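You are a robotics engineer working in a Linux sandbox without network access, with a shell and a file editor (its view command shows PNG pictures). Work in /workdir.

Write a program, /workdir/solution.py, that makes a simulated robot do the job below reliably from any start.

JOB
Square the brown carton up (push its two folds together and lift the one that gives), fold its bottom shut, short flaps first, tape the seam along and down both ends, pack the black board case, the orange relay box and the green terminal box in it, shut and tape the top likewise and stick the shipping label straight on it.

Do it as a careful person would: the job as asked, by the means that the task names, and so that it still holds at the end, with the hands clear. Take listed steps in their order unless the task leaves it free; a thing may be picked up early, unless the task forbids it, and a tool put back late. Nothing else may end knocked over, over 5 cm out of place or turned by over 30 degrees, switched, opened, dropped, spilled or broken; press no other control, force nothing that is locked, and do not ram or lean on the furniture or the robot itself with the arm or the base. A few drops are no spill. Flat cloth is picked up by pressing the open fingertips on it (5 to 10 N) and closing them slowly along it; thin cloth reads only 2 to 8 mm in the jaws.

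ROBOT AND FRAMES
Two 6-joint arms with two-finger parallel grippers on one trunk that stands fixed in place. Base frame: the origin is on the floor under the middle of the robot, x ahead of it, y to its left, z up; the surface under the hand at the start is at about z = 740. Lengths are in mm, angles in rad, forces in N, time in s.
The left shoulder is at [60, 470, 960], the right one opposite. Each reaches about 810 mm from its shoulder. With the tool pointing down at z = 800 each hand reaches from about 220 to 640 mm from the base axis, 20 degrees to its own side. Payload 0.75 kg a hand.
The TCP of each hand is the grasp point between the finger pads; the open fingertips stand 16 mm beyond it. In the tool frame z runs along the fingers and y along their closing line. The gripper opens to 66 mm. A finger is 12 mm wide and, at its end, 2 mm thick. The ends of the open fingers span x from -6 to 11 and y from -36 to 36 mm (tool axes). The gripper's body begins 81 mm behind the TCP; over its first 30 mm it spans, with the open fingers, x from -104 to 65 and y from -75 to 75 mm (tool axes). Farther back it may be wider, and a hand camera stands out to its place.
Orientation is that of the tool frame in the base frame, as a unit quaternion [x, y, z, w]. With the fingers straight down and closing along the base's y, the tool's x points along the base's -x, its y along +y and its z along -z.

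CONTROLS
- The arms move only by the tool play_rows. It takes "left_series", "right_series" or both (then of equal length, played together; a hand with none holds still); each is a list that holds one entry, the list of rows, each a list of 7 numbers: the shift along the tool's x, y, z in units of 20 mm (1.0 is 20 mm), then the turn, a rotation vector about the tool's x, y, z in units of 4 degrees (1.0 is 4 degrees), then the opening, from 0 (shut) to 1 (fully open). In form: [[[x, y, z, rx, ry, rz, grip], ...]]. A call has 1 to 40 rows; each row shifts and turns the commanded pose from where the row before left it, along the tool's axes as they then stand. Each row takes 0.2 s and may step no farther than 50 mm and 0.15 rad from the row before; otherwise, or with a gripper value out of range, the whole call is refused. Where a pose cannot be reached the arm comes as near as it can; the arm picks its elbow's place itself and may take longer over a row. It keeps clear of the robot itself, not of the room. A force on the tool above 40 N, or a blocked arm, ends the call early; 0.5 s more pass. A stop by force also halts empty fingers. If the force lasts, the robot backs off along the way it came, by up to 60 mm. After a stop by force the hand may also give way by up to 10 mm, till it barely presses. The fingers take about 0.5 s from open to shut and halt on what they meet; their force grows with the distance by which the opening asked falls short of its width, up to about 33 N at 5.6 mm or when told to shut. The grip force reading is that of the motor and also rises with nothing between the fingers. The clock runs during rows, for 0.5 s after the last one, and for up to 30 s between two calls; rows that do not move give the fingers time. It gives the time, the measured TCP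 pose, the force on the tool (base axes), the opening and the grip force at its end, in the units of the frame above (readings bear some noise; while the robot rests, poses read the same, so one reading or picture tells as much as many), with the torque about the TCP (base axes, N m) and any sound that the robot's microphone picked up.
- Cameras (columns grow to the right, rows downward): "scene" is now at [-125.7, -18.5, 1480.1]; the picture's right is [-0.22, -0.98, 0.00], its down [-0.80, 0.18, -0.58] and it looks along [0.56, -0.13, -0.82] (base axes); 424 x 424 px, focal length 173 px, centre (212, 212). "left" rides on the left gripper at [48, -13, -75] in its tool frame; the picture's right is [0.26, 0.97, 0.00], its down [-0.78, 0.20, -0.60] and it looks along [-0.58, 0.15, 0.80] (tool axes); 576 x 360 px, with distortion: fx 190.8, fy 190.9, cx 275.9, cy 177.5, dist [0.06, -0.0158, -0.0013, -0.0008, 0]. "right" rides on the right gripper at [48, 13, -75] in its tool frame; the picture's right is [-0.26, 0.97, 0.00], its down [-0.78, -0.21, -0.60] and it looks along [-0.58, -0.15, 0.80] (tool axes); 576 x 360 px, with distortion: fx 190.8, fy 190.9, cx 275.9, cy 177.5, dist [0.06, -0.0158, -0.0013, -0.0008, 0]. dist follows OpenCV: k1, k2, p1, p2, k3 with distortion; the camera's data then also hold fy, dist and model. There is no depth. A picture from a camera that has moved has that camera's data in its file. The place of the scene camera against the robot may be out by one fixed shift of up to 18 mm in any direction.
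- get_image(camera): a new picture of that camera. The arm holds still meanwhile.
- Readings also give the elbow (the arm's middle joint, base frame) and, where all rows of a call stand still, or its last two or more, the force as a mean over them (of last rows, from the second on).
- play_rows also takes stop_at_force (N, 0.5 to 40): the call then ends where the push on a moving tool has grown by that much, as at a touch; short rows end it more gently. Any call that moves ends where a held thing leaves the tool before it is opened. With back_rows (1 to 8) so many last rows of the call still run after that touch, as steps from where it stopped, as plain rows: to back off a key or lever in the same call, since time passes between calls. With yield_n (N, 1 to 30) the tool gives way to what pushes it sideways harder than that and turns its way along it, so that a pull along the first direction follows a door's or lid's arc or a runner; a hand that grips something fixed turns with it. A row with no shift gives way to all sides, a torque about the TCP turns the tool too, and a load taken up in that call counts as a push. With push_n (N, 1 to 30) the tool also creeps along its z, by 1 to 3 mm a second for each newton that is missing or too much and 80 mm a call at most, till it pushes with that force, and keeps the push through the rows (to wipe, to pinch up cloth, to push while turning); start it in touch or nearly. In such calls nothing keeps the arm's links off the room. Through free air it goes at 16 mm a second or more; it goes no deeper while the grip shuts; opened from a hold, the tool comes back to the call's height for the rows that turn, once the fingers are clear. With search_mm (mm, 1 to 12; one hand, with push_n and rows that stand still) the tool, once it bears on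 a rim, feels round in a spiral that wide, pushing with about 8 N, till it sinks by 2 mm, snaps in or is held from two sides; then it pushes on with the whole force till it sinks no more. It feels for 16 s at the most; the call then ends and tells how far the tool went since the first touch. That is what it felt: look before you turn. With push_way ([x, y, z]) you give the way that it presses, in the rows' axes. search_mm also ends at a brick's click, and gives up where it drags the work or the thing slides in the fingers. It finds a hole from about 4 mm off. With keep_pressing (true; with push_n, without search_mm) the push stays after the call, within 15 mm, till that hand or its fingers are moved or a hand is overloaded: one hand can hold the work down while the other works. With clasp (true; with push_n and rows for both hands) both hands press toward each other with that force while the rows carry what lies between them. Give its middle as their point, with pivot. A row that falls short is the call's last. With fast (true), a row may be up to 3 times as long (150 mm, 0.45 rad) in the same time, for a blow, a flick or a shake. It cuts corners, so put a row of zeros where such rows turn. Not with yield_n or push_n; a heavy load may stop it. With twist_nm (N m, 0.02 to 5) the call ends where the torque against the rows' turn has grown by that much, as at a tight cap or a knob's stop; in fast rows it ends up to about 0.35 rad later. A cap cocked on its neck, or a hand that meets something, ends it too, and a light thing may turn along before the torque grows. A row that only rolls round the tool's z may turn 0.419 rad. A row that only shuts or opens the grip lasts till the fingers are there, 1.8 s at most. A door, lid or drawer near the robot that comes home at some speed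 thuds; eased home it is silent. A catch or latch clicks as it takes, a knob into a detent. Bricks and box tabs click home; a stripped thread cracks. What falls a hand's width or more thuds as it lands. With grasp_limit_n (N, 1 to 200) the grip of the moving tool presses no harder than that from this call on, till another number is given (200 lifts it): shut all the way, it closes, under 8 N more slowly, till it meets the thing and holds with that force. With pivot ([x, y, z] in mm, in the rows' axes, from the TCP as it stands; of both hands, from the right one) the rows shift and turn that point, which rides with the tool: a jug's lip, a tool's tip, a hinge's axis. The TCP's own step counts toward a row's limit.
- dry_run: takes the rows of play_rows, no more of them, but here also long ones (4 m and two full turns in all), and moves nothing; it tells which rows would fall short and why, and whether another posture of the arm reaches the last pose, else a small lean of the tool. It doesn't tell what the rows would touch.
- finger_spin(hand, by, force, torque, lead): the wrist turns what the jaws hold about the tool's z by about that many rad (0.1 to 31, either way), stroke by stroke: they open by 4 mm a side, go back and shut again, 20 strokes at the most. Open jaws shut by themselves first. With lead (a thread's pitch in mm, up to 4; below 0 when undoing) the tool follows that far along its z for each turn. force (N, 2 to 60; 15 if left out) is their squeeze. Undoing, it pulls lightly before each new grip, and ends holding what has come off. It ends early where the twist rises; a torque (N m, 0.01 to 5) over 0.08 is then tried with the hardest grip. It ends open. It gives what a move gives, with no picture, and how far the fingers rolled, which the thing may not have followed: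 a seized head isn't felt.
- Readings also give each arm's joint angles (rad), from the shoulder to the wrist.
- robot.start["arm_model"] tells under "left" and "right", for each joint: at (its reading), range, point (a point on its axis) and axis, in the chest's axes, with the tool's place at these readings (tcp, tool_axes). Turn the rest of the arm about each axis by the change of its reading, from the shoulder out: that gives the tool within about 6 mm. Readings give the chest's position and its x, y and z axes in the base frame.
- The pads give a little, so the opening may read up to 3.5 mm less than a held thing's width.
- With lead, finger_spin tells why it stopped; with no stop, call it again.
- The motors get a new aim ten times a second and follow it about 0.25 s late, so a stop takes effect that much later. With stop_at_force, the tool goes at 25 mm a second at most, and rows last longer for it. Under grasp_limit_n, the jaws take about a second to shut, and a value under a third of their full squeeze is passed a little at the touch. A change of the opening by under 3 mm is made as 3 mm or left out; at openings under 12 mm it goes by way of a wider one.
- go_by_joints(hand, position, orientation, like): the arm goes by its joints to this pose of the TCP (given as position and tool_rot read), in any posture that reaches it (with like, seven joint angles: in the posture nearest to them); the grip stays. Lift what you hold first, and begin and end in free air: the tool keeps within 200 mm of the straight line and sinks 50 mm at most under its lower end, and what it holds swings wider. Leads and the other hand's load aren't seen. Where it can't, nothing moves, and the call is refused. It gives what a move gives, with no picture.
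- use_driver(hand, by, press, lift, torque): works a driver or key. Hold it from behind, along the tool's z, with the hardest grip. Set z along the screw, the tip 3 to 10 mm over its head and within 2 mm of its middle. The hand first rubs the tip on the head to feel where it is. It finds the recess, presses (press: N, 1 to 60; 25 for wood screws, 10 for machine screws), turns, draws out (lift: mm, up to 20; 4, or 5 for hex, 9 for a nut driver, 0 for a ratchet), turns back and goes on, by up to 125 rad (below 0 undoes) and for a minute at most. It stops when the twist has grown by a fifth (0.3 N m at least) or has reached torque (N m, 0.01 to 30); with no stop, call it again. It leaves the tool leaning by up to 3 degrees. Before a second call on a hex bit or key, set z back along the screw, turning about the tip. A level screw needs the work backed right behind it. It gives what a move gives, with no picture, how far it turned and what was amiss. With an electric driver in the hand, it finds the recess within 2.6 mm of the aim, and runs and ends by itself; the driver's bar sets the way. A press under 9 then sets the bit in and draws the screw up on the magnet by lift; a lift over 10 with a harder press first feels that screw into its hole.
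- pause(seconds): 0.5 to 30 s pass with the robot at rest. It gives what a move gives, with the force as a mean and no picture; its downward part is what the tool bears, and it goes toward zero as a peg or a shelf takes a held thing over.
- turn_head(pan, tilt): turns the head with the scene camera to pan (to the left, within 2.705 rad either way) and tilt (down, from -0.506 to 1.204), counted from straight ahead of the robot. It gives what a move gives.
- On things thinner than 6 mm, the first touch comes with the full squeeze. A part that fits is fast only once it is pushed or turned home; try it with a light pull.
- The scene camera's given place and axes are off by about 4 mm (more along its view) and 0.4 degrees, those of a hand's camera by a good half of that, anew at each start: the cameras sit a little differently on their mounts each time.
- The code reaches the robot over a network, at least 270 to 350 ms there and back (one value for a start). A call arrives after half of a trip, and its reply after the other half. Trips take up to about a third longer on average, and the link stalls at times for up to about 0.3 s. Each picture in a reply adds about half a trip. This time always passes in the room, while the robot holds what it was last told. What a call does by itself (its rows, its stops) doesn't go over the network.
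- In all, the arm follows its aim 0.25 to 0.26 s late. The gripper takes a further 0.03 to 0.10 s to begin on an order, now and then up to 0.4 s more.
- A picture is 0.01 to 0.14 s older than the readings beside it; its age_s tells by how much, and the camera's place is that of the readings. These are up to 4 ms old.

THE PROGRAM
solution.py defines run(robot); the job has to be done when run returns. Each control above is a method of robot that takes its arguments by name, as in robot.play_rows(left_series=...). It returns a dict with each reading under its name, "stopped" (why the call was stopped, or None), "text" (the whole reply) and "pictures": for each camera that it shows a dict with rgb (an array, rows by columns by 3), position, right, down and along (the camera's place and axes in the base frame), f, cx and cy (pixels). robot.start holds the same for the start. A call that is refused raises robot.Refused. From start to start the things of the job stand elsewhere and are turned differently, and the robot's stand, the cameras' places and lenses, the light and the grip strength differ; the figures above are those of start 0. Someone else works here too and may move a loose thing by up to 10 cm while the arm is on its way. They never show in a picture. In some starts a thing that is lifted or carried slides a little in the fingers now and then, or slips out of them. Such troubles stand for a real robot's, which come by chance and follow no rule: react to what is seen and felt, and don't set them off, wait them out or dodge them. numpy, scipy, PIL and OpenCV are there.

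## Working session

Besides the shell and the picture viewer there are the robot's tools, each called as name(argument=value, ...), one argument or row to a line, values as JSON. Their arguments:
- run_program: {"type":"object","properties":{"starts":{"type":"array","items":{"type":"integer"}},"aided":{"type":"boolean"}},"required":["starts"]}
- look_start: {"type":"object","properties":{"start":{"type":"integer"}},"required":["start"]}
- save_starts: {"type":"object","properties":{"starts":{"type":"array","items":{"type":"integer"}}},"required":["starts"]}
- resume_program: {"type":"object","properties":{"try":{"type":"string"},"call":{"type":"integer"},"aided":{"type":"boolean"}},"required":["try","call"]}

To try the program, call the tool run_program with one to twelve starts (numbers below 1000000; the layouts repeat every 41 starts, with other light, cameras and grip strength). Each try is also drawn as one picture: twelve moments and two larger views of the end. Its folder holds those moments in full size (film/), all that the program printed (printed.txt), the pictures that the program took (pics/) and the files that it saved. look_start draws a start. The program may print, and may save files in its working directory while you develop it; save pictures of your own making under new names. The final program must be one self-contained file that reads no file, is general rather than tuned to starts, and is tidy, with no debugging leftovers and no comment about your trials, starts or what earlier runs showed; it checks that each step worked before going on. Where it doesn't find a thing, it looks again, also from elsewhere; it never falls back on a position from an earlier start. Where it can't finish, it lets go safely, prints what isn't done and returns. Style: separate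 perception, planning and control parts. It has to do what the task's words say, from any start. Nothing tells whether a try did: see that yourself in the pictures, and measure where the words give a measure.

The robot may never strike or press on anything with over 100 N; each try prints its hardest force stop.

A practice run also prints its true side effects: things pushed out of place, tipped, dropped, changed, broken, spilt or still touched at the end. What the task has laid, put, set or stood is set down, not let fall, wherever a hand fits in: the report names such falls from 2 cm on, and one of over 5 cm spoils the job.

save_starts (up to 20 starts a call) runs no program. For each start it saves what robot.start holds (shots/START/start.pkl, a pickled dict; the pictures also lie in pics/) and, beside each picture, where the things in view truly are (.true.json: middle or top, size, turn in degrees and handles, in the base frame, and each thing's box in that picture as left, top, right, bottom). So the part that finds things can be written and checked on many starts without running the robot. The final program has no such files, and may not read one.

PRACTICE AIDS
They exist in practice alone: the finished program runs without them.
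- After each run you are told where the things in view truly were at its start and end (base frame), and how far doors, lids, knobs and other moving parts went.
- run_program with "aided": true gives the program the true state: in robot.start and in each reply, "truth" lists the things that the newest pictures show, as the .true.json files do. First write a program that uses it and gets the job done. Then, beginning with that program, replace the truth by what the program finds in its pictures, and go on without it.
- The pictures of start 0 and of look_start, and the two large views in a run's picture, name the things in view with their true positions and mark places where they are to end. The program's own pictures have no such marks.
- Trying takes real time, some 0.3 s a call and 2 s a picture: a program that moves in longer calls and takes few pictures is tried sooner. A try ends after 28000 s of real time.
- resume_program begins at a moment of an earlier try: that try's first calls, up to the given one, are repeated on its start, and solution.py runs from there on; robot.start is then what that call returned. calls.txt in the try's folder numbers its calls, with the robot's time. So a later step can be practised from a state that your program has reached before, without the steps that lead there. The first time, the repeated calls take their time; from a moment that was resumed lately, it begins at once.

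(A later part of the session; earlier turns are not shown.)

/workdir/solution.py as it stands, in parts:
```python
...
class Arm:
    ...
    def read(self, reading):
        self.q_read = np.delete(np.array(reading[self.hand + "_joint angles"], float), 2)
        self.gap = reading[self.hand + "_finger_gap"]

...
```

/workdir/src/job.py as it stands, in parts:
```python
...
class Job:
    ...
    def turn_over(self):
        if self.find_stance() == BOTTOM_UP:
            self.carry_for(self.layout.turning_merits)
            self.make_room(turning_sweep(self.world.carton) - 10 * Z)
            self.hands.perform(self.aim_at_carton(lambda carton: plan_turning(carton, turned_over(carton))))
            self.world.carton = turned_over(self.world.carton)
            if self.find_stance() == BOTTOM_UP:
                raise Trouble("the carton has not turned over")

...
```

```bash
cd /workdir && sed -n '64,$p' src/layout.py
```

```text
def choose_pinch(carton, goal, wanted):
    """How to take the back flap to bring the standing carton to the goal: as wanted, if the arm can."""
    def merit(pinch):
        plan = plan_pinching(carton, *pinch)
        return ease_of(plan + plan_shifting(carton, plan[1]["right"], goal))

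    return choose([wanted, *itertools.product((25, 70, -30), (45, 25, 8, -25), (1, -1))], merit, 0.03)[0]


def choose_gun_roll(gun, carton):
    """How far the hand has to lean to take the gun, so that its wrist lasts through the taping; and the arm's ease then."""
    return choose((6, 9, 12, 15), lambda roll: ease_of(plan_gun_grasp(gun, roll) + plan_gun_lifting(gun, carton)), 0.1)


def choose_label_turn(feeder, carton):
    """From how far to the left the hand had best take the label; and its room then."""
    def merit(turn):
        taking = plan_label_taking(feeder, turn)
        path, room = follow_plan("left", taking + plan_label_laying(label_goal(carton), turn))
        yield 200 * room
        if room > 0:
            yield clearances("left", path[0], hand_points(24), carton.blocks()).min()
            yield distances(sweep(taking), carton.blocks()).min()

    return choose((0, 20, 35, -15, 43, 50), merit, 25)


def grasp_merit(hand, tool, blocks):
    """How well a hand can take or leave a box at this pose: above 0 it can."""
    path, room = follow(hand, [tool.shifted(65 * Z), tool])
    if room < 0.08:
        return -1.0
    clear = min(clearances(hand, path[-1], skin, others).min() - spare
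                for skin, others, spare in ((hand_points(OPEN), blocks, 0), (PALM_POINTS, blocks, 10), (PALM_POINTS, FURNITURE, 0)))
    return min(100 * room, 2 * clear - 6, np.degrees(path[-1][2]) - 45, 25) + 15 * (-tool.R[2, 2] - 1) - 5 * (path[-1][4] < 0)


def headroom(box, pose, blocks):
    """How near a box comes to the blocks when it is lifted."""
    return distances(pose.shifted(60 * Z) @ points_on(box.hull, 15), blocks).min()


def good_picks(hand, box, pose, blocks):
    """The best few grips with which a hand can take a box at this pose and lift it, each as (merit, hand, grip)."""
    if headroom(box, pose, blocks) < 2:
        return []
    grips = [(box_grip(end, lean, camera, -share * box.size[0]), 12 * share)
             for end, lean, camera, share in itertools.product((1, -1), (15, 25, 35, 45), (1, -1), (0, 0.15, 0.3))]
    picks = [(grasp_merit(hand, pose @ grip, blocks) - cost, hand, grip) for grip, cost in grips]
    return sorted((pick for pick in picks if pick[0] > 0), key=lambda pick: -pick[0])[:7]


def pick_merit(box, pose, blocks):
    return max((pick[0] for hand in HANDS for pick in good_picks(hand, box, pose, blocks)), default=0)


def choose_packing_grip(box, pose, blocks):
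    """The grip for packing a box, and its merit; at best the hand leans away from the robot, as it does in the carton."""
    away = 1 if pose.R[0, 0] > 0 else -1
    return choose((packing_grip(box, end) for end in (away, -away)), lambda grip: grasp_merit("right", pose @ grip, blocks), 15)


class Layout:
    """Where the carton is squared, worked on and packed on this bench, where the gun rests, and the room that all this takes."""

    def __init__(self, world):
        self.world = world
        self.fixed = placed(world.places[FEEDER], FEEDER.hull) + [world.map.leaflet]
        self.caution = 0.0                         # how much wider a berth to give things, as a hand has met one
        narrow = np.clip(ROOM_FOR_BOXES + FLAT_SPOT[1] - world.map.left, 0, 60)
        self.work, _ = choose(around(WORK_SPOT, (-40, 40, 9), (-30, 20, 6), (-6, 6, 3), -narrow / 3 * Y), self.work_merits, 15)
        self.flat, _ = choose(around(FLAT_SPOT, (-45, 45, 7), (-80, 20, 6), (-8, 8, 5), -narrow * Y), self.flat_merits, 15)
        self.pack, _ = choose(around(PACK_SPOT, (-20, 50, 8), (0, 0, 1), (0, 0, 1)), self.pack_merits, 15)
        upright = Carton(self.work, UPRIGHT, 90)
        self.taken = low(squaring_sweep(Carton(self.flat), self.work), turning_sweep(Carton(self.work, BOTTOM_UP, 90, SHUT_FLAPS)),
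                         shifting_sweep(upright, self.work, self.pack))

    def beside(self, *things):
        """The blocks of all other things."""
        return [(pose, half + self.caution) for pose, half in self.world.blocks(*things) + self.fixed]

    def footing(self, carton, overhang):
        """15 for a carton that overhangs the bench by that much, and more for less."""
        base = points_on(carton.blocks())
        return 15 + overhang + self.world.map.free(base[base[:, 2] < BENCH + 10]).min()

    def work_merits(self, place):
        bottom_up, shut = Carton(place, BOTTOM_UP, 90, SHUT_FLAPS), Carton(place, UPRIGHT, 90, SHUT_FLAPS)
        yield self.footing(shut, 35)
        yield from (14 + 200 * ease_of(plan_folding(carton)) for carton in (bottom_up, shut))
        for carton in (bottom_up, shut):
            yield from (5 + 50 * ease_of(plan) for plan in (plan_back_flap(carton), plan_steadying(carton, *BESIDE_GUN)))
        yield from map(np.add, self.turning_merits(bottom_up), (0, 14, -8))
        yield distances(low(sweep(plan_taping(shut), GUN_POINTS)), self.fixed).min()

    def turning_merits(self, carton):
        plan = plan_turning(carton, turned_over(carton))
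        yield 200 * ease_of(plan)
        yield distances(sweep(plan), FURNITURE[1:]).min() - 4
        yield distances(turning_sweep(carton), self.fixed).min() + 8

    def label_merits(self, carton):
        yield choose_label_turn(self.world.places[FEEDER], carton)[1]
        yield 200 * ease_of(plan_steadying(carton, *BESIDE_LABEL) + plan_label_pressing(label_goal(carton)))

    def flat_merits(self, place):
        flat = Carton(place)
        yield self.footing(flat, 65)
        yield distances(points_on(flat.blocks()), self.fixed).min()
        yield 6 + 150 * ease_of(plan_standing(squared(flat), Carton(self.work, BOTTOM_UP, 88)))
        yield distances(squaring_sweep(flat, self.work), self.fixed).min()
        yield 150 * ease_of(Squaring(flat).plan())

    def pack_merits(self, place):
        carton = Carton(place, UPRIGHT, 90)
        yield self.footing(carton, 25)
        yield distances(shifting_sweep(carton, self.work, place), self.fixed).min()

    def suits(self, flat):
        """Whether the flat carton can be squared where it lies."""
        return ((np.abs(flat.place - self.flat) < (45, 35, 12)).all()
                and min(self.flat_merits(flat.place)) > min(15, *self.flat_merits(self.flat)) - 7)

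    def stroke(self, flat, end, spare=0):
        """The plan that drags the flat carton to the end, with both hands if it has to turn; None if there is none with so much to spare."""
        boxes, turned = self.world.blocks(Carton, GUN), flat.pose.gap(end.pose)[1] > 1

        def holds(hand):
            for spot in lattice((-90, 240, 7), (-95, 95, 5), (7, 7, 1)):
                plan = plan_dragging(hand, spot, flat.place, end.place)
                ends = np.array([resting(*carton.place) @ spot for carton in (flat, end)])
                path, room = follow_plan(hand, plan)
                if room > 0.06 + spare / 300 and min(q[2] for q in path) > 0.8 and self.world.map.free(ends).min() > 15 + spare:
                    cloud = sweep(plan)
                    if distances(cloud, self.fixed).min() > 8 + spare:
                        yield plan, ends, 150 * (distances(cloud, boxes).min() < 12) + 600 * max(0, 0.15 - room, 1 - path[0][2])

        def merit(group):
            ends, cost = np.array([ends for _, ends, _ in group]), sum(cost for *_, cost in group)
            apart = (ends[0] - ends[-1])[:, 1].min()
            return apart - np.linalg.norm(ends[:, 0].mean(0) - flat.pose.p) - cost if apart > 110 or not turned else -np.inf

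        before, meanwhile = (distances(shifting_sweep(flat, flat.place, c.place), self.fixed).min() for c in (flat, end))
        if meanwhile > min(before - 2, spare) and (turned or flat.pose.gap(end.pose)[0] > 8):
            options = [list(holds(hand)) for hand in HANDS]
            group, _ = choose(itertools.product(*options) if turned else zip(sum(options, [])), merit, np.inf)
            return group and together([plan for plan, *_ in group])

    def choose_drag(self, flat):
        """The next stroke that brings the flat carton nearer to its place, as a plan; and the carton after it."""
        home, turn = Carton(self.flat).pose.p, np.clip(wrap(self.flat[2] - flat.place[2]), -45, 45)
        shared = home + (-100 - self.flat[1]) * Y          # both hands reach it there

        def moved(middle, degrees=0):
            shift = LEVEL * (middle - flat.pose.p)
            return flat.but(place=place_of(resting(*flat.place).turned(rot(Z, degrees), flat.pose.p).shifted(shift)))

        def turns(middle):
            return (moved(goal, share * turn) for share in (1, 0.5) for goal in (home, shared, (home + middle) / 2, middle))

        ends = [moved(home), moved((home + flat.pose.p) / 2)]
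        if not self.suits(ends[0]):
            stops = [moved(middle) for middle in around(shared, (-60, 20, 5), (-180, 0, 7), (0, 0, 1))]
            ends = itertools.chain(turns(flat.pose.p), (stop for spare in (7, 0) for stop in stops if self.stroke(flat, stop)
                                                        and any(self.stroke(stop, end, spare) for end in turns(stop.pose.p))))
        for end in itertools.chain(ends, [moved(flat.pose.p + (home - flat.pose.p) * X)]):
            if plan := self.stroke(flat, end):
                return plan, end
        raise Trouble("no hand can drag the flat carton")

    def choose_gun_rest(self, gun, cloud):
        """A place for the gun, out of a cloud of points, from which it can be worked: where it lies, if that will do."""
        carton, others = Carton(self.work, BOTTOM_UP, 90, SHUT_FLAPS), self.beside(GUN)

        def merit(pose):
            hull = placed(pose, GUN.hull)
            room = min(distances(cloud, hull).min() + (3 if pose is gun else -3), self.world.map.free(points_on(hull)).min() + 15)
            if room < 0 or pose is gun:
                return min(room, 200 * choose_gun_roll(pose, carton)[1])
            way = np.vstack([step @ points_on(GUN.hull) for step in between(gun, pose, 30, 10)])
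            return min(room, 200 * choose_gun_roll(pose, carton)[1], distances(way, others).min() + 15)

        places = around(GUN_SPOT, (-40, 60, 6), (-60, 80, 8), (-10, 10, 3))
        return choose([gun] + [resting(*place) for place in places], merit, 15)[0]

    def choose_place(self, carton, merits):
        """A place for the shut carton that has these merits, and to which it can be carried: where it is, if that will do."""
        def merit(place):
            goal, moved = carton.but(place=place), place is not carton.place
            yield from (term + 5 * (not moved) for term in merits(goal))
            if moved:
                plan = plan_carrying(carton, goal)
                yield from (self.footing(goal, 35), 200 * ease_of(plan))
                yield distances(low(sweep(plan), shifting_sweep(carton, carton.place, place)), self.beside(Carton)).min()

        return choose([carton.place, *around(self.work, (-20, 60, 5), (-100, 40, 8), (0, 21, 4))], merit, 15)[0]

    def choose_nudge(self, box):
        """A stroke that drags a box, which no hand can take, to where one can; and the box's pose after it."""
        pose, blocks = self.world.places[box], self.beside(box)
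        start, hull = place_of(pose), points_on(box.hull)

        def merit(option):
            hand, end, spot = option
            way = np.vstack([resting(*place) @ hull for place in np.linspace(start, end, 8)])
            yield 8 + 4 * (distances(way, blocks).min() - min(distances(pose @ hull, blocks).min(), 10))
            yield 18 + self.world.map.free(resting(*end) @ hull).min()
            plan = plan_dragging(hand, spot, start, end)
            path, room = follow_plan(hand, plan)
            yield min(100 * room, np.degrees(path[0][2]) - 35) if room > 0 else -1
            yield min(distances(sweep(plan), blocks).min(), clearances(hand, path[0], PALM_POINTS, blocks).min())
            yield pick_merit(box, resting(*end), blocks)

        options = itertools.product(around(start, (-160, 60, 12), (-140, 140, 15), (0, 0, 1)), HANDS,
                                    box.size * lattice((-0.25, 0.25, 3), (0, 0, 1), (1, 1, 1))[[1, 0, 2]])
        (hand, end, spot), most = choose(((hand, end, spot) for end, hand, spot in options), merit, 7.5)
        if most <= 0:
            raise Trouble(f"no hand can take the {box.name}")
        return plan_dragging(hand, spot, start, end), resting(*end)

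    def choose_move(self, box, places, wanted):
        """A hand, a grip and a goal for moving a box to the first free one of the places that is wanted; None if there is none."""
        pose, blocks = self.world.places[box], self.beside(box)
        picks = sorted(good_picks("left", box, pose, blocks) + good_picks("right", box, pose, blocks), key=lambda pick: -pick[0])
        later = self.beside(box, Carton) + Carton(self.pack, UPRIGHT, 90).blocks()

        def leaves_room(goal):
            """Whether the box at the goal, and those next to it, can be taken again."""
            hull = placed(goal, box.hull)
            return pick_merit(box, goal, later) > 3 and all(
                pick_merit(other, at, self.world.blocks(box, other) + hull) > 0 for other, at in self.world.places.items()
                if isinstance(other, Box) and other is not box and room_for(other, at, points_on(hull)) < 45)

        def options():
            for place in places:
                goal = resting(*place)
                points = goal @ points_on(box.hull)
                if (self.world.map.free(points).min() > -12 and distances(points, blocks).min() > 12
                        and headroom(box, goal, blocks) > 12 and wanted(goal) and leaves_room(goal)):
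                    yield from ((merit, hand, grip, goal @ Pose(R=rot(Z, turn))) for merit, hand, grip in picks for turn in (0, 180))

        best, merit = choose(options(), lambda o: min(o[0], grasp_merit(o[1], o[3] @ o[2], blocks)), min(12, picks[0][0]))
        return best[1:] if merit > 0 else None

    def choose_handing(self, box):
        """A move that takes a box to where the right hand can take it for packing, and the left one can reach."""
        blocks, places = self.beside(box), around(SHARED_SPOT, (-30, 90, 9), (-60, 60, 9), (-40, 40, 5))
        return (self.choose_move(box, places, lambda goal: choose_packing_grip(box, goal, blocks)[1] > 10)
                or self.choose_move(box, places, lambda goal: choose_packing_grip(box, goal, blocks)[1] > 5))

    def choose_parking(self, box, cloud):
        """A move that takes a box out of a cloud of points, for good if it can; or else to where the left hand can take it on."""
        pose, whole = self.world.places[box], np.vstack([cloud, self.taken])
        places = lattice((280, 620, 18), (-470, 370, 43), (0, 150, 6))
        places = places[np.argsort(np.linalg.norm(places[:, :2] - pose.p[:2], axis=1), kind="stable")]
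        return (self.choose_move(box, places, lambda goal: room_for(box, goal, whole) > 18)
                or self.choose_move(box, places, lambda goal: room_for(box, goal, cloud) > 18)
                or (None if good_picks("left", box, pose, self.world.blocks(box)) else self.choose_handing(box)))
```

```bash
cd /workdir && sed -i 's/turning_sweep(self.world.carton) - 10 \* Z)/turning_sweep(self.world.carton) - 8 * Z)      # the hands hang lower than planned/' src/job.py && ./mk final && python3 - <<'E'
import ast,builtins,re,symtable
src=open('solution.py').read(); g={}; exec(compile(src,'s','exec'),g)
def walk(t):
    for s in t.get_symbols():
        if s.is_global() and s.is_referenced() and s.get_name() not in g and not hasattr(builtins,s.get_name()): print('undefined',s.get_name(),t.get_name())
    for c in t.get_children(): walk(c)
walk(symtable.symtable(src,'s','exec'))
names=[n.name for n in ast.walk(ast.parse(src)) if isinstance(n,(ast.FunctionDef,ast.ClassDef))]+[k for k in g if k.isupper()]
print('unused',[n for n in set(names) if len(re.findall(r'\b'+n+r'\b',src))<2])
for i,l in enumerate(src.split('\n')):
    if len(l)>135: print(i+1,len(l))
E
rm -rf /tmp/src_090; cp -r src /tmp/src_090; cp solution.py /tmp/solution_090.py; df -h /workdir | tail -1
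```

```text
13:08:36 2707 lines
undefined name top
undefined looks top
undefined cut top
undefined z top
undefined back top
undefined fore top
undefined thick top
undefined hand top
undefined s top
undefined y top
unused ['__post_init__', '__matmul__']
294 137
1337 138
1482 138
1673 141
2045 137
2046 136
2065 137
2225 137
/dev/vda        252G   17G   65G  21% /
```

run_program(
  starts=[40,74,116,158,201,244,287,292,296,298,303,304],
  aided=false,
)

```text
start 40: the program ran to its end; ended at 1782 s after 760 calls; force stops 0; side effects: none; picture: runs/090_start40/film.png
truly, at the start (base frame, mm): brown carton middle [467.0, -101.0, 742.0], turned -90.0 degrees; black board case middle [365.0, 307.0, 753.0], turned -84.0 degrees; brown carton inside top [425.0, -101.0, 818.0], turned -90.0 degrees; orange relay box middle [341.0, 129.0, 757.0], turned -76.0 degrees; green terminal box middle [450.0, 313.0, 755.0], turned -107.0 degrees; shipping label middle [470.0, 173.0, 815.0], turned -78.0 degrees; label feeder middle [495.0, 179.0, 777.0], turned -78.0 degrees; brown carton left bottom flap middle [385.0, -66.0, 748.0], turned to 0.0 degrees (shut 90.0, open 0.0); brown carton front bottom flap middle [381.0, -101.0, 742.0], turned to 0.0 degrees (shut 90.0, open 0.0); brown carton left wall middle [467.0, -65.0, 748.0], turned to 2.0 degrees (shut 90.0, open 0.0); brown carton back bottom flap middle [381.0, -251.0, 751.0], turned to 0.0 degrees (shut 90.0, open 0.0); brown carton back wall middle [467.0, -250.0, 751.0], turned to 178.0 degrees (shut 90.0, open 0.0); brown carton left top flap middle [549.0, -65.0, 748.0], turned to 0.0 degrees (shut 90.0, open 0.0); brown carton front top flap middle [553.0, -100.0, 742.0],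 turned to 0.0 degrees (shut 90.0, open 0.0); brown carton back top flap middle [554.0, -250.0, 751.0], turned to 0.0 degrees (shut 90.0, open 0.0)
truly, at the end (base frame, mm): brown carton middle [464.0, -118.0, 790.0], turned -60.0 degrees; shipping label middle [428.0, -149.0, 840.0], turned -150.0 degrees
truly, parts that move: brown carton left bottom flap turns from 90 (shut) to 0 (open) degrees: 0 at the start, 0 to 98.2 on the way, 89.7 at the end; brown carton front bottom flap turns from 90 (shut) to 0 (open) degrees: 0 at the start, -0.7 to 90.3 on the way, 90 at the end; brown carton left wall turns from 90 (shut) to 0 (open) degrees: 2 at the start, 2 to 135 on the way, 89.7 at the end; brown carton back bottom flap turns from 90 (shut) to 0 (open) degrees: 0 at the start, -3.5 to 90.3 on the way, 90 at the end; brown carton back wall turns from 90 (shut) to 0 (open) degrees: 178 at the start, 45 to 178 on the way, 90.3 at the end; brown carton left top flap turns from 90 (shut) to 0 (open) degrees: 0 at the start, 0 to 90 on the way, 90 at the end; brown carton front top flap turns from 90 (shut) to 0 (open) degrees: 0 at the start, -7.4 to 90.3 on the way, 90.3 at the end; brown carton back top flap turns from 90 (shut) to 0 (open) degrees: 0 at the start, -67.8 to 90.3 on the way, 89.8 at the end
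The carton is packed, taped and labelled.

start 74: the program ran to its end; ended at 1773 s after 778 calls; force stops 0; side effects: none; picture: runs/090_start74/film.png
truly, at the start (base frame, mm): brown carton middle [425.0, -35.0, 742.0], turned -90.0 degrees; black board case middle [420.0, 322.0, 753.0], turned -29.0 degrees; brown carton inside top [383.0, -35.0, 818.0], turned -90.0 degrees; orange relay box middle [300.0, 113.0, 757.0], turned -1.0 degrees; green terminal box middle [428.0, 156.0, 755.0], turned 73.0 degrees; shipping label middle [535.0, 210.0, 815.0], turned -90.0 degrees; brown carton front bottom flap middle [339.0, -35.0, 742.0], turned to 0.0 degrees (shut 90.0, open 0.0); brown carton left bottom flap middle [343.0, 0.0, 748.0], turned to 0.0 degrees (shut 90.0, open 0.0); brown carton back bottom flap middle [339.0, -185.0, 751.0], turned to 0.0 degrees (shut 90.0, open 0.0); brown carton left wall middle [425.0, 0.0, 748.0], turned to 2.0 degrees (shut 90.0, open 0.0); brown carton back wall middle [425.0, -185.0, 751.0], turned to 178.0 degrees (shut 90.0, open 0.0); label feeder middle [561.0, 210.0, 777.0], turned -90.0 degrees; brown carton left top flap middle [507.0, 0.0, 748.0], turned to 0.0 degrees (shut 90.0, open 0.0); brown carton front top flap middle [511.0, -35.0, 742.0], turned to 0.0 degrees (shut 90.0, open 0.0); brown carton back top flap middle [511.0, -185.0, 751.0], turned to 0.0 degrees (shut 90.0, open 0.0)
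truly, at the end (base frame, mm): shipping label middle [429.0, -155.0, 840.0], turned -149.0 degrees
truly, parts that move: brown carton front bottom flap turns from 90 (shut) to 0 (open) degrees: 0 at the start, -0.3 to 90.3 on the way, 90 at the end; brown carton left bottom flap turns from 90 (shut) to 0 (open) degrees: 0 at the start, 0 to 97.2 on the way, 89.7 at the end; brown carton back bottom flap turns from 90 (shut) to 0 (open) degrees: 0 at the start, -1.6 to 90.3 on the way, 90 at the end; brown carton left wall turns from 90 (shut) to 0 (open) degrees: 2 at the start, 2 to 135 on the way, 89.8 at the end; brown carton back wall turns from 90 (shut) to 0 (open) degrees: 178 at the start, 45 to 178 on the way, 90.2 at the end; brown carton left top flap turns from 90 (shut) to 0 (open) degrees: 0 at the start, 0 to 90 on the way, 90 at the end; brown carton front top flap turns from 90 (shut) to 0 (open) degrees: 0 at the start, -5.4 to 90.3 on the way, 90.3 at the end; brown carton back top flap turns from 90 (shut) to 0 (open) degrees: 0 at the start, -70.1 to 90.3 on the way, 89.8 at the end
The carton is packed, taped and labelled.

start 116: the program ran to its end; ended at 1687 s after 721 calls; force stops 0; side effects: none; picture: runs/090_start116/film.png
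truly, at the start (base frame, mm): brown carton middle [329.0, -143.0, 742.0], turned -85.0 degrees; black board case middle [471.0, 205.0, 753.0], turned 152.0 degrees; brown carton inside top [287.0, -147.0, 818.0], turned -85.0 degrees; orange relay box middle [324.0, 214.0, 757.0], turned -132.0 degrees; green terminal box middle [419.0, 95.0, 755.0], turned -76.0 degrees; shipping label middle [595.0, 107.0, 815.0], turned -95.0 degrees; brown carton left wall middle [326.0, -108.0, 748.0], turned to 2.0 degrees (shut 90.0, open 0.0); brown carton left top flap middle [408.0, -101.0, 748.0], turned to 0.0 degrees (shut 90.0, open 0.0); brown carton left bottom flap middle [244.0, -116.0, 748.0], turned to 0.0 degrees (shut 90.0, open 0.0); brown carton front top flap middle [415.0, -136.0, 742.0], turned to 0.0 degrees (shut 90.0, open 0.0); brown carton front bottom flap middle [243.0, -151.0, 742.0], turned to 0.0 degrees (shut 90.0, open 0.0); brown carton back wall middle [342.0, -293.0, 751.0], turned to 178.0 degrees (shut 90.0, open 0.0); label feeder middle [621.0, 105.0, 777.0], turned -95.0 degrees; brown carton back top flap middle [428.0, -285.0, 751.0], turned to 0.0 degrees (shut 90.0, open 0.0); brown carton back bottom flap middle [256.0, -300.0, 751.0], turned to 0.0 degrees (shut 90.0, open 0.0)
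truly, at the end (base frame, mm): brown carton middle [459.0, -129.0, 790.0], turned -63.0 degrees; shipping label middle [419.0, -153.0, 840.0], turned -153.0 degrees
truly, parts that move: brown carton left wall turns from 90 (shut) to 0 (open) degrees: 2 at the start, 2 to 135 on the way, 89.4 at the end; brown carton left top flap turns from 90 (shut) to 0 (open) degrees: 0 at the start, 0 to 90 on the way, 90 at the end; brown carton left bottom flap turns from 90 (shut) to 0 (open) degrees: 0 at the start, 0 to 96.8 on the way, 89.7 at the end; brown carton front top flap turns from 90 (shut) to 0 (open) degrees: 0 at the start, -7.8 to 90.3 on the way, 90.3 at the end; brown carton front bottom flap turns from 90 (shut) to 0 (open) degrees: 0 at the start, -0.7 to 90.3 on the way, 90 at the end; brown carton back wall turns from 90 (shut) to 0 (open) degrees: 178 at the start, 45 to 178 on the way, 90.6 at the end; brown carton back top flap turns from 90 (shut) to 0 (open) degrees: 0 at the start, -68.3 to 90.3 on the way, 89.6 at the end; brown carton back bottom flap turns from 90 (shut) to 0 (open) degrees: 0 at the start, -3.9 to 90.3 on the way, 90 at the end
The carton is packed, taped and labelled.

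start 158: the program ran to its end; ended at 2039 s after 859 calls; force stops 1, the hardest at 60 N; side effects: none; picture: runs/090_start158/film.png
truly, at the start (base frame, mm): brown carton middle [347.0, -174.0, 742.0], turned -94.0 degrees; black board case middle [426.0, 105.0, 753.0], turned 91.0 degrees; brown carton inside top [305.0, -171.0, 818.0], turned -94.0 degrees; orange relay box middle [301.0, 122.0, 757.0], turned 175.0 degrees; green terminal box middle [324.0, -17.0, 755.0], turned 176.0 degrees; shipping label middle [548.0, 15.0, 815.0], turned -107.0 degrees; brown carton left wall middle [349.0, -139.0, 748.0], turned to 2.0 degrees (shut 90.0, open 0.0); brown carton left bottom flap middle [267.0, -133.0, 748.0], turned to 0.0 degrees (shut 90.0, open 0.0); label feeder middle [573.0, 8.0, 777.0], turned -107.0 degrees; brown carton left top flap middle [432.0, -145.0, 748.0], turned to 0.0 degrees (shut 90.0, open 0.0); brown carton back top flap middle [423.0, -329.0, 751.0], turned to 0.0 degrees (shut 90.0, open 0.0); brown carton back wall middle [336.0, -323.0, 751.0], turned to 178.0 degrees (shut 90.0, open 0.0); brown carton front bottom flap middle [261.0, -168.0, 742.0], turned to 0.0 degrees (shut 90.0, open 0.0); brown carton front top flap middle [433.0, -180.0, 742.0], turned to 0.0 degrees (shut 90.0, open 0.0); brown carton back bottom flap middle [250.0, -317.0, 751.0], turned to 0.0 degrees (shut 90.0, open 0.0); blue tape gun middle [452.0, -644.0, 769.0], turned 1.0 degrees
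truly, at the end (base frame, mm): brown carton middle [467.0, -127.0, 790.0], turned -58.0 degrees; shipping label middle [433.0, -155.0, 840.0], turned -148.0 degrees
truly, parts that move: brown carton left wall turns from 90 (shut) to 0 (open) degrees: 2 at the start, 2 to 135 on the way, 89.6 at the end; brown carton left bottom flap turns from 90 (shut) to 0 (open) degrees: 0 at the start, 0 to 98.3 on the way, 89.7 at the end; brown carton left top flap turns from 90 (shut) to 0 (open) degrees: 0 at the start, 0 to 100 on the way, 90 at the end; brown carton back top flap turns from 90 (shut) to 0 (open) degrees: 0 at the start, -65.5 to 90.3 on the way, 89.8 at the end; brown carton back wall turns from 90 (shut) to 0 (open) degrees: 178 at the start, 45 to 178 on the way, 90.4 at the end; brown carton front bottom flap turns from 90 (shut) to 0 (open) degrees: 0 at the start, -1.5 to 90.3 on the way, 90 at the end; brown carton front top flap turns from 90 (shut) to 0 (open) degrees: 0 at the start, -6.2 to 90.3 on the way, 90.3 at the end; brown carton back bottom flap turns from 90 (shut) to 0 (open) degrees: 0 at the start, -2.1 to 90.3 on the way, 90 at the end
Trouble: a move ended early: stopped in row 7 (right hand): the force on the tool passed its limit at 60 N (the readings are from after the stop); the commanded pose is now the measured one
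Trouble: the carton does not give
Trouble: the carton does not give
The carton is packed, taped and labelled.

start 201: the program ran to its end; ended at 1898 s after 784 calls; force stops 0; side effects: none; picture: runs/090_start201/film.png
truly, at the start (base frame, mm): black board case middle [460.0, 217.0, 753.0], turned 156.0 degrees; brown carton inside top [454.0, -174.0, 818.0], turned -93.0 degrees; orange relay box middle [337.0, 100.0, 757.0], turned -27.0 degrees; green terminal box middle [329.0, 229.0, 755.0], turned 123.0 degrees; shipping label middle [585.0, 110.0, 815.0], turned -90.0 degrees; brown carton front bottom flap middle [410.0, -172.0, 742.0], turned to 0.0 degrees (shut 90.0, open 0.0); brown carton left bottom flap middle [416.0, -137.0, 748.0], turned to 0.0 degrees (shut 90.0, open 0.0); brown carton back bottom flap middle [403.0, -322.0, 751.0], turned to 0.0 degrees (shut 90.0, open 0.0); brown carton left wall middle [498.0, -141.0, 748.0], turned to 2.0 degrees (shut 90.0, open 0.0); label feeder middle [611.0, 110.0, 777.0], turned -90.0 degrees; brown carton back wall middle [489.0, -326.0, 751.0], turned to 178.0 degrees (shut 90.0, open 0.0); brown carton left top flap middle [580.0, -145.0, 748.0], turned to 0.0 degrees (shut 90.0, open 0.0); brown carton front top flap middle [583.0, -180.0, 742.0], turned to 0.0 degrees (shut 90.0, open 0.0); brown carton back top flap middle [575.0, -330.0, 751.0], turned to 0.0 degrees (shut 90.0, open 0.0); blue tape gun middle [499.0, -533.0, 769.0], turned 5.0 degrees
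truly, at the end (base frame, mm): brown carton middle [466.0, -121.0, 790.0], turned -59.0 degrees; shipping label middle [425.0, -144.0, 840.0], turned -148.0 degrees
truly, parts that move: brown carton front bottom flap turns from 90 (shut) to 0 (open) degrees: 0 at the start, -0.8 to 90.3 on the way, 90 at the end; brown carton left bottom flap turns from 90 (shut) to 0 (open) degrees: 0 at the start, 0 to 98.6 on the way, 89.7 at the end; brown carton back bottom flap turns from 90 (shut) to 0 (open) degrees: 0 at the start, -2.5 to 90.3 on the way, 90 at the end; brown carton left wall turns from 90 (shut) to 0 (open) degrees: 2 at the start, 2 to 135 on the way, 89.2 at the end; brown carton back wall turns from 90 (shut) to 0 (open) degrees: 178 at the start, 45 to 178 on the way, 90.8 at the end; brown carton left top flap turns from 90 (shut) to 0 (open) degrees: 0 at the start, 0 to 99.8 on the way, 90 at the end; brown carton front top flap turns from 90 (shut) to 0 (open) degrees: 0 at the start, -7.1 to 90.3 on the way, 90.3 at the end; brown carton back top flap turns from 90 (shut) to 0 (open) degrees: 0 at the start, -66.9 to 90.3 on the way, 89.8 at the end
Trouble: a move ended early: stopped in row 7 (left hand): the held thing left the tool; the commanded pose is now the measured one
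The carton is packed, taped and labelled.

start 244: the program ran to its end; ended at 1784 s after 767 calls; force stops 0; side effects: none; picture: runs/090_start244/film.png
truly, at the start (base frame, mm): brown carton middle [368.0, -110.0, 742.0], turned -74.0 degrees; black board case middle [481.0, 230.0, 753.0], turned 4.0 degrees; brown carton inside top [327.0, -121.0, 818.0], turned -74.0 degrees; orange relay box middle [343.0, 220.0, 757.0], turned 156.0 degrees; green terminal box middle [395.0, 99.0, 755.0], turned -171.0 degrees; shipping label middle [523.0, 85.0, 815.0], turned -88.0 degrees; brown carton left wall middle [358.0, -76.0, 748.0], turned to 2.0 degrees (shut 90.0, open 0.0); brown carton left bottom flap middle [279.0, -98.0, 748.0], turned to 0.0 degrees (shut 90.0, open 0.0); label feeder middle [549.0, 86.0, 777.0], turned -88.0 degrees; brown carton left top flap middle [438.0, -54.0, 748.0], turned to 0.0 degrees (shut 90.0, open 0.0); brown carton front bottom flap middle [284.0, -133.0, 742.0], turned to 0.0 degrees (shut 90.0, open 0.0); brown carton front top flap middle [451.0, -86.0, 742.0], turned to 0.0 degrees (shut 90.0, open 0.0); brown carton back bottom flap middle [325.0, -277.0, 751.0], turned to 0.0 degrees (shut 90.0, open 0.0); brown carton back wall middle [408.0, -254.0, 751.0], turned to 178.0 degrees (shut 90.0, open 0.0); brown carton back top flap middle [491.0, -231.0, 751.0], turned to 0.0 degrees (shut 90.0, open 0.0)
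truly, at the end (base frame, mm): brown carton middle [451.0, -119.0, 790.0], turned -60.0 degrees; shipping label middle [412.0, -145.0, 840.0], turned -149.0 degrees
truly, parts that move: brown carton left wall turns from 90 (shut) to 0 (open) degrees: 2 at the start, 2 to 135.1 on the way, 89.7 at the end; brown carton left bottom flap turns from 90 (shut) to 0 (open) degrees: 0 at the start, 0 to 97.6 on the way, 89.7 at the end; brown carton left top flap turns from 90 (shut) to 0 (open) degrees: 0 at the start, -0.1 to 90 on the way, 90 at the end; brown carton front bottom flap turns from 90 (shut) to 0 (open) degrees: 0 at the start, -0.4 to 90.3 on the way, 90 at the end; brown carton front top flap turns from 90 (shut) to 0 (open) degrees: 0 at the start, -7.5 to 90.3 on the way, 90.3 at the end; brown carton back bottom flap turns from 90 (shut) to 0 (open) degrees: 0 at the start, -2 to 90.3 on the way, 90 at the end; brown carton back wall turns from 90 (shut) to 0 (open) degrees: 178 at the start, 45 to 178 on the way, 90.3 at the end; brown carton back top flap turns from 90 (shut) to 0 (open) degrees: 0 at the start, -68.4 to 90.3 on the way, 89.7 at the end
Trouble: the black board case is out of the right hand's reach
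The carton is packed, taped and labelled.

start 287: the program ran to its end; ended at 1881 s after 808 calls; force stops 0; side effects: none; picture: runs/090_start287/film.png
truly, at the start (base frame, mm): brown carton middle [450.0, -179.0, 742.0], turned -90.0 degrees; black board case middle [496.0, 172.0, 753.0], turned -68.0 degrees; brown carton inside top [408.0, -179.0, 818.0], turned -90.0 degrees; orange relay box middle [396.0, 31.0, 757.0], turned 24.0 degrees; green terminal box middle [489.0, 36.0, 755.0], turned -88.0 degrees; shipping label middle [648.0, 83.0, 815.0], turned -78.0 degrees; brown carton left bottom flap middle [367.0, -144.0, 748.0], turned to 0.0 degrees (shut 90.0, open 0.0); brown carton front bottom flap middle [364.0, -179.0, 742.0], turned to 0.0 degrees (shut 90.0, open 0.0); brown carton left wall middle [450.0, -144.0, 748.0], turned to 2.0 degrees (shut 90.0, open 0.0); brown carton back bottom flap middle [364.0, -329.0, 751.0], turned to 0.0 degrees (shut 90.0, open 0.0); brown carton back wall middle [450.0, -329.0, 751.0], turned to 178.0 degrees (shut 90.0, open 0.0); brown carton left top flap middle [532.0, -144.0, 748.0], turned to 0.0 degrees (shut 90.0, open 0.0); brown carton front top flap middle [536.0, -179.0, 742.0], turned to 0.0 degrees (shut 90.0, open 0.0); label feeder middle [674.0, 89.0, 777.0], turned -78.0 degrees; brown carton back top flap middle [537.0, -329.0, 751.0], turned to 0.0 degrees (shut 90.0, open 0.0)
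truly, at the end (base frame, mm): brown carton middle [500.0, -111.0, 790.0], turned -60.0 degrees; shipping label middle [465.0, -135.0, 840.0], turned -150.0 degrees
truly, parts that move: brown carton left bottom flap turns from 90 (shut) to 0 (open) degrees: 0 at the start, 0 to 100.1 on the way, 89.7 at the end; brown carton front bottom flap turns from 90 (shut) to 0 (open) degrees: 0 at the start, -0.9 to 90.3 on the way, 90 at the end; brown carton left wall turns from 90 (shut) to 0 (open) degrees: 2 at the start, 2 to 135.1 on the way, 89.5 at the end; brown carton back bottom flap turns from 90 (shut) to 0 (open) degrees: 0 at the start, -2.3 to 90.3 on the way, 90 at the end; brown carton back wall turns from 90 (shut) to 0 (open) degrees: 178 at the start, 45 to 178 on the way, 90.5 at the end; brown carton left top flap turns from 90 (shut) to 0 (open) degrees: 0 at the start, 0 to 90 on the way, 90 at the end; brown carton front top flap turns from 90 (shut) to 0 (open) degrees: 0 at the start, -6.7 to 90.3 on the way, 90.3 at the end; brown carton back top flap turns from 90 (shut) to 0 (open) degrees: 0 at the start, -67.6 to 90.3 on the way, 89.7 at the end
Trouble: a move ended early: stopped in row 7 (left hand): the held thing left the tool; the commanded pose is now the measured one
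Trouble: the green terminal box is out of the right hand's reach
The carton is packed, taped and labelled.

start 292: the program ran to its end; ended at 1817 s after 786 calls; force stops 0; side effects: none; picture: runs/090_start292/film.png
truly, at the start (base frame, mm): black board case middle [373.0, 312.0, 753.0], turned -4.0 degrees; brown carton inside top [438.0, -21.0, 818.0], turned -126.0 degrees; orange relay box middle [340.0, 151.0, 757.0], turned 79.0 degrees; green terminal box middle [436.0, 206.0, 755.0], turned 1.0 degrees; shipping label middle [594.0, 204.0, 815.0], turned -94.0 degrees; brown carton back bottom flap middle [314.0, -117.0, 751.0], turned to 0.0 degrees (shut 90.0, open 0.0); brown carton left bottom flap middle [425.0, 31.0, 748.0], turned to 0.0 degrees (shut 90.0, open 0.0); brown carton front bottom flap middle [402.0, 5.0, 742.0], turned to 0.0 degrees (shut 90.0, open 0.0); brown carton back wall middle [384.0, -167.0, 751.0], turned to 178.0 degrees (shut 90.0, open 0.0); label feeder middle [619.0, 202.0, 777.0], turned -94.0 degrees; brown carton left wall middle [492.0, -17.0, 748.0], turned to 2.0 degrees (shut 90.0, open 0.0); brown carton back top flap middle [454.0, -218.0, 751.0], turned to 0.0 degrees (shut 90.0, open 0.0); brown carton front top flap middle [542.0, -96.0, 742.0], turned to 0.0 degrees (shut 90.0, open 0.0); brown carton left top flap middle [559.0, -66.0, 748.0], turned to 0.0 degrees (shut 90.0, open 0.0)
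truly, at the end (base frame, mm): brown carton middle [453.0, -124.0, 790.0], turned -63.0 degrees; shipping label middle [413.0, -148.0, 840.0], turned -153.0 degrees
truly, parts that move: brown carton back bottom flap turns from 90 (shut) to 0 (open) degrees: 0 at the start, -2.4 to 90.3 on the way, 90 at the end; brown carton left bottom flap turns from 90 (shut) to 0 (open) degrees: 0 at the start, 0 to 98.3 on the way, 89.7 at the end; brown carton front bottom flap turns from 90 (shut) to 0 (open) degrees: 0 at the start, -0.4 to 90.3 on the way, 90 at the end; brown carton back wall turns from 90 (shut) to 0 (open) degrees: 178 at the start, 45 to 178 on the way, 90.5 at the end; brown carton left wall turns from 90 (shut) to 0 (open) degrees: 2 at the start, 2 to 135 on the way, 89.5 at the end; brown carton back top flap turns from 90 (shut) to 0 (open) degrees: 0 at the start, -67.8 to 90.3 on the way, 89.7 at the end; brown carton front top flap turns from 90 (shut) to 0 (open) degrees: 0 at the start, -7.5 to 90.3 on the way, 90.3 at the end; brown carton left top flap turns from 90 (shut) to 0 (open) degrees: 0 at the start, 0 to 90 on the way, 90 at the end
Trouble: the right fingers read 0 mm instead of 50 mm
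The carton is packed, taped and labelled.

start 296: the program ran to its end; ended at 1812 s after 776 calls; force stops 0; side effects: none; picture: runs/090_start296/film.png
truly, at the start (base frame, mm): brown carton middle [359.0, -137.0, 742.0], turned -66.0 degrees; black board case middle [517.0, 227.0, 753.0], turned 15.0 degrees; brown carton inside top [321.0, -154.0, 818.0], turned -66.0 degrees; orange relay box middle [289.0, 56.0, 757.0], turned 89.0 degrees; green terminal box middle [387.0, 39.0, 755.0], turned -170.0 degrees; shipping label middle [489.0, 95.0, 815.0], turned -103.0 degrees; brown carton left wall middle [345.0, -105.0, 748.0], turned to 2.0 degrees (shut 90.0, open 0.0); brown carton left bottom flap middle [270.0, -138.0, 748.0], turned to 0.0 degrees (shut 90.0, open 0.0); brown carton front bottom flap middle [280.0, -172.0, 742.0], turned to 0.0 degrees (shut 90.0, open 0.0); brown carton left top flap middle [421.0, -72.0, 748.0], turned to 0.0 degrees (shut 90.0, open 0.0); brown carton front top flap middle [439.0, -103.0, 742.0], turned to 0.0 degrees (shut 90.0, open 0.0); brown carton back wall middle [419.0, -275.0, 751.0], turned to 178.0 degrees (shut 90.0, open 0.0); brown carton back bottom flap middle [340.0, -309.0, 751.0], turned to 0.0 degrees (shut 90.0, open 0.0); label feeder middle [515.0, 90.0, 777.0], turned -103.0 degrees; brown carton back top flap middle [498.0, -240.0, 751.0], turned to 0.0 degrees (shut 90.0, open 0.0)
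truly, at the end (base frame, mm): brown carton middle [463.0, -124.0, 790.0], turned -56.0 degrees; shipping label middle [427.0, -151.0, 840.0], turned -146.0 degrees
truly, parts that move: brown carton left wall turns from 90 (shut) to 0 (open) degrees: 2 at the start, 2 to 135 on the way, 90.1 at the end; brown carton left bottom flap turns from 90 (shut) to 0 (open) degrees: 0 at the start, 0 to 95 on the way, 89.7 at the end; brown carton front bottom flap turns from 90 (shut) to 0 (open) degrees: 0 at the start, -1.1 to 90.3 on the way, 90 at the end; brown carton left top flap turns from 90 (shut) to 0 (open) degrees: 0 at the start, 0 to 97.5 on the way, 90 at the end; brown carton front top flap turns from 90 (shut) to 0 (open) degrees: 0 at the start, -6.8 to 90.3 on the way, 90.3 at the end; brown carton back wall turns from 90 (shut) to 0 (open) degrees: 178 at the start, 45 to 178 on the way, 89.9 at the end; brown carton back bottom flap turns from 90 (shut) to 0 (open) degrees: 0 at the start, -3.8 to 90.3 on the way, 90 at the end; brown carton back top flap turns from 90 (shut) to 0 (open) degrees: 0 at the start, -64.9 to 90.3 on the way, 89.8 at the end
The carton is packed, taped and labelled.

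start 298: the program ran to its end; ended at 1751 s after 746 calls; force stops 0; side effects: none; picture: runs/090_start298/film.png
truly, at the start (base frame, mm): brown carton middle [427.0, -75.0, 742.0], turned -76.0 degrees; black board case middle [389.0, 203.0, 753.0], turned -1.0 degrees; brown carton inside top [386.0, -86.0, 818.0], turned -76.0 degrees; orange relay box middle [290.0, 77.0, 757.0], turned 103.0 degrees; green terminal box middle [405.0, 107.0, 755.0], turned -114.0 degrees; shipping label middle [564.0, 173.0, 815.0], turned -69.0 degrees; brown carton front bottom flap middle [343.0, -97.0, 742.0], turned to 0.0 degrees (shut 90.0, open 0.0); brown carton left bottom flap middle [338.0, -62.0, 748.0], turned to 0.0 degrees (shut 90.0, open 0.0); brown carton back bottom flap middle [380.0, -242.0, 751.0], turned to 0.0 degrees (shut 90.0, open 0.0); label feeder middle [588.0, 183.0, 777.0], turned -69.0 degrees; brown carton left wall middle [418.0, -41.0, 748.0], turned to 2.0 degrees (shut 90.0, open 0.0); brown carton back wall middle [464.0, -221.0, 751.0], turned to 178.0 degrees (shut 90.0, open 0.0); brown carton left top flap middle [498.0, -21.0, 748.0], turned to 0.0 degrees (shut 90.0, open 0.0); brown carton front top flap middle [510.0, -54.0, 742.0], turned to 0.0 degrees (shut 90.0, open 0.0); brown carton back top flap middle [547.0, -199.0, 751.0], turned to 0.0 degrees (shut 90.0, open 0.0)
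truly, at the end (base frame, mm): brown carton middle [446.0, -125.0, 790.0], turned -62.0 degrees; shipping label middle [404.0, -147.0, 840.0], turned -152.0 degrees
truly, parts that move: brown carton front bottom flap turns from 90 (shut) to 0 (open) degrees: 0 at the start, -0.9 to 90.3 on the way, 90 at the end; brown carton left bottom flap turns from 90 (shut) to 0 (open) degrees: 0 at the start, 0 to 99.4 on the way, 89.7 at the end; brown carton back bottom flap turns from 90 (shut) to 0 (open) degrees: 0 at the start, -2.3 to 90.3 on the way, 90 at the end; brown carton left wall turns from 90 (shut) to 0 (open) degrees: 2 at the start, 2 to 135.1 on the way, 89.6 at the end; brown carton back wall turns from 90 (shut) to 0 (open) degrees: 178 at the start, 45 to 178 on the way, 90.4 at the end; brown carton left top flap turns from 90 (shut) to 0 (open) degrees: 0 at the start, 0 to 90 on the way, 90 at the end; brown carton front top flap turns from 90 (shut) to 0 (open) degrees: 0 at the start, -6.8 to 90.3 on the way, 90.3 at the end; brown carton back top flap turns from 90 (shut) to 0 (open) degrees: 0 at the start, -72.8 to 90.3 on the way, 89.7 at the end
The carton is packed, taped and labelled.

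start 303: the program ran to its end; ended at 1862 s after 781 calls; force stops 0; side effects: none; picture: runs/090_start303/film.png
truly, at the start (base frame, mm): brown carton middle [318.0, -102.0, 742.0], turned -85.0 degrees; black board case middle [482.0, 224.0, 753.0], turned 162.0 degrees; brown carton inside top [276.0, -105.0, 818.0], turned -85.0 degrees; orange relay box middle [319.0, 70.0, 757.0], turned 17.0 degrees; green terminal box middle [455.0, 107.0, 755.0], turned -75.0 degrees; shipping label middle [559.0, 48.0, 815.0], turned -97.0 degrees; brown carton left wall middle [315.0, -67.0, 748.0], turned to 2.0 degrees (shut 90.0, open 0.0); brown carton back wall middle [330.0, -252.0, 751.0], turned to 178.0 degrees (shut 90.0, open 0.0); brown carton left bottom flap middle [233.0, -74.0, 748.0], turned to 0.0 degrees (shut 90.0, open 0.0); brown carton front bottom flap middle [232.0, -109.0, 742.0], turned to 0.0 degrees (shut 90.0, open 0.0); brown carton left top flap middle [397.0, -61.0, 748.0], turned to 0.0 degrees (shut 90.0, open 0.0); brown carton front top flap middle [404.0, -95.0, 742.0], turned to 0.0 degrees (shut 90.0, open 0.0); brown carton back bottom flap middle [244.0, -258.0, 751.0], turned to 0.0 degrees (shut 90.0, open 0.0); brown carton back top flap middle [416.0, -245.0, 751.0], turned to 0.0 degrees (shut 90.0, open 0.0); label feeder middle [585.0, 45.0, 777.0], turned -97.0 degrees
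truly, at the end (base frame, mm): brown carton middle [455.0, -130.0, 790.0], turned -64.0 degrees; shipping label middle [415.0, -153.0, 840.0], turned -154.0 degrees
truly, parts that move: brown carton left wall turns from 90 (shut) to 0 (open) degrees: 2 at the start, 2 to 135.1 on the way, 89.2 at the end; brown carton back wall turns from 90 (shut) to 0 (open) degrees: 178 at the start, 45 to 178 on the way, 90.8 at the end; brown carton left bottom flap turns from 90 (shut) to 0 (open) degrees: 0 at the start, 0 to 94.2 on the way, 89.7 at the end; brown carton front bottom flap turns from 90 (shut) to 0 (open) degrees: 0 at the start, -1.7 to 90.3 on the way, 90 at the end; brown carton left top flap turns from 90 (shut) to 0 (open) degrees: 0 at the start, 0 to 90 on the way, 90 at the end; brown carton front top flap turns from 90 (shut) to 0 (open) degrees: 0 at the start, -7.5 to 90.3 on the way, 90.3 at the end; brown carton back bottom flap turns from 90 (shut) to 0 (open) degrees: 0 at the start, -3 to 90.3 on the way, 90 at the end; brown carton back top flap turns from 90 (shut) to 0 (open) degrees: 0 at the start, -68.8 to 90.3 on the way, 89.7 at the end
The carton is packed, taped and labelled.

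start 304: the program ran to its end; ended at 1654 s after 717 calls; force stops 0; side effects: none; picture: runs/090_start304/film.png
truly, at the start (base frame, mm): brown carton middle [425.0, -135.0, 742.0], turned -90.0 degrees; black board case middle [479.0, 236.0, 753.0], turned 173.0 degrees; brown carton inside top [383.0, -135.0, 818.0], turned -90.0 degrees; orange relay box middle [367.0, 69.0, 757.0], turned 174.0 degrees; green terminal box middle [341.0, 196.0, 755.0], turned 75.0 degrees; shipping label middle [535.0, 110.0, 815.0], turned -90.0 degrees; brown carton back wall middle [425.0, -285.0, 751.0], turned to 178.0 degrees (shut 90.0, open 0.0); brown carton back bottom flap middle [339.0, -285.0, 751.0], turned to 0.0 degrees (shut 90.0, open 0.0); brown carton back top flap middle [511.0, -285.0, 751.0], turned to 0.0 degrees (shut 90.0, open 0.0); brown carton left wall middle [425.0, -100.0, 748.0], turned to 2.0 degrees (shut 90.0, open 0.0); brown carton front bottom flap middle [339.0, -135.0, 742.0], turned to 0.0 degrees (shut 90.0, open 0.0); brown carton left bottom flap middle [343.0, -100.0, 748.0], turned to 0.0 degrees (shut 90.0, open 0.0); brown carton front top flap middle [511.0, -135.0, 742.0], turned to 0.0 degrees (shut 90.0, open 0.0); brown carton left top flap middle [507.0, -100.0, 748.0], turned to 0.0 degrees (shut 90.0, open 0.0); label feeder middle [561.0, 110.0, 777.0], turned -90.0 degrees; blue tape gun middle [449.0, -533.0, 769.0], turned 5.0 degrees
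truly, at the end (base frame, mm): brown carton middle [458.0, -131.0, 790.0], turned -62.0 degrees; shipping label middle [420.0, -150.0, 840.0], turned -152.0 degrees
truly, parts that move: brown carton back wall turns from 90 (shut) to 0 (open) degrees: 178 at the start, 45 to 178 on the way, 90.5 at the end; brown carton back bottom flap turns from 90 (shut) to 0 (open) degrees: 0 at the start, -2.3 to 90.3 on the way, 90 at the end; brown carton back top flap turns from 90 (shut) to 0 (open) degrees: 0 at the start, -67.1 to 90.3 on the way, 89.7 at the end; brown carton left wall turns from 90 (shut) to 0 (open) degrees: 2 at the start, 2 to 135 on the way, 89.5 at the end; brown carton front bottom flap turns from 90 (shut) to 0 (open) degrees: 0 at the start, -1.4 to 90.3 on the way, 90 at the end; brown carton left bottom flap turns from 90 (shut) to 0 (open) degrees: 0 at the start, 0 to 98.1 on the way, 89.7 at the end; brown carton front top flap turns from 90 (shut) to 0 (open) degrees: 0 at the start, -5.8 to 90.3 on the way, 90.3 at the end; brown carton left top flap turns from 90 (shut) to 0 (open) degrees: 0 at the start, 0 to 90 on the way, 90 at the end
The carton is packed, taped and labelled.
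```

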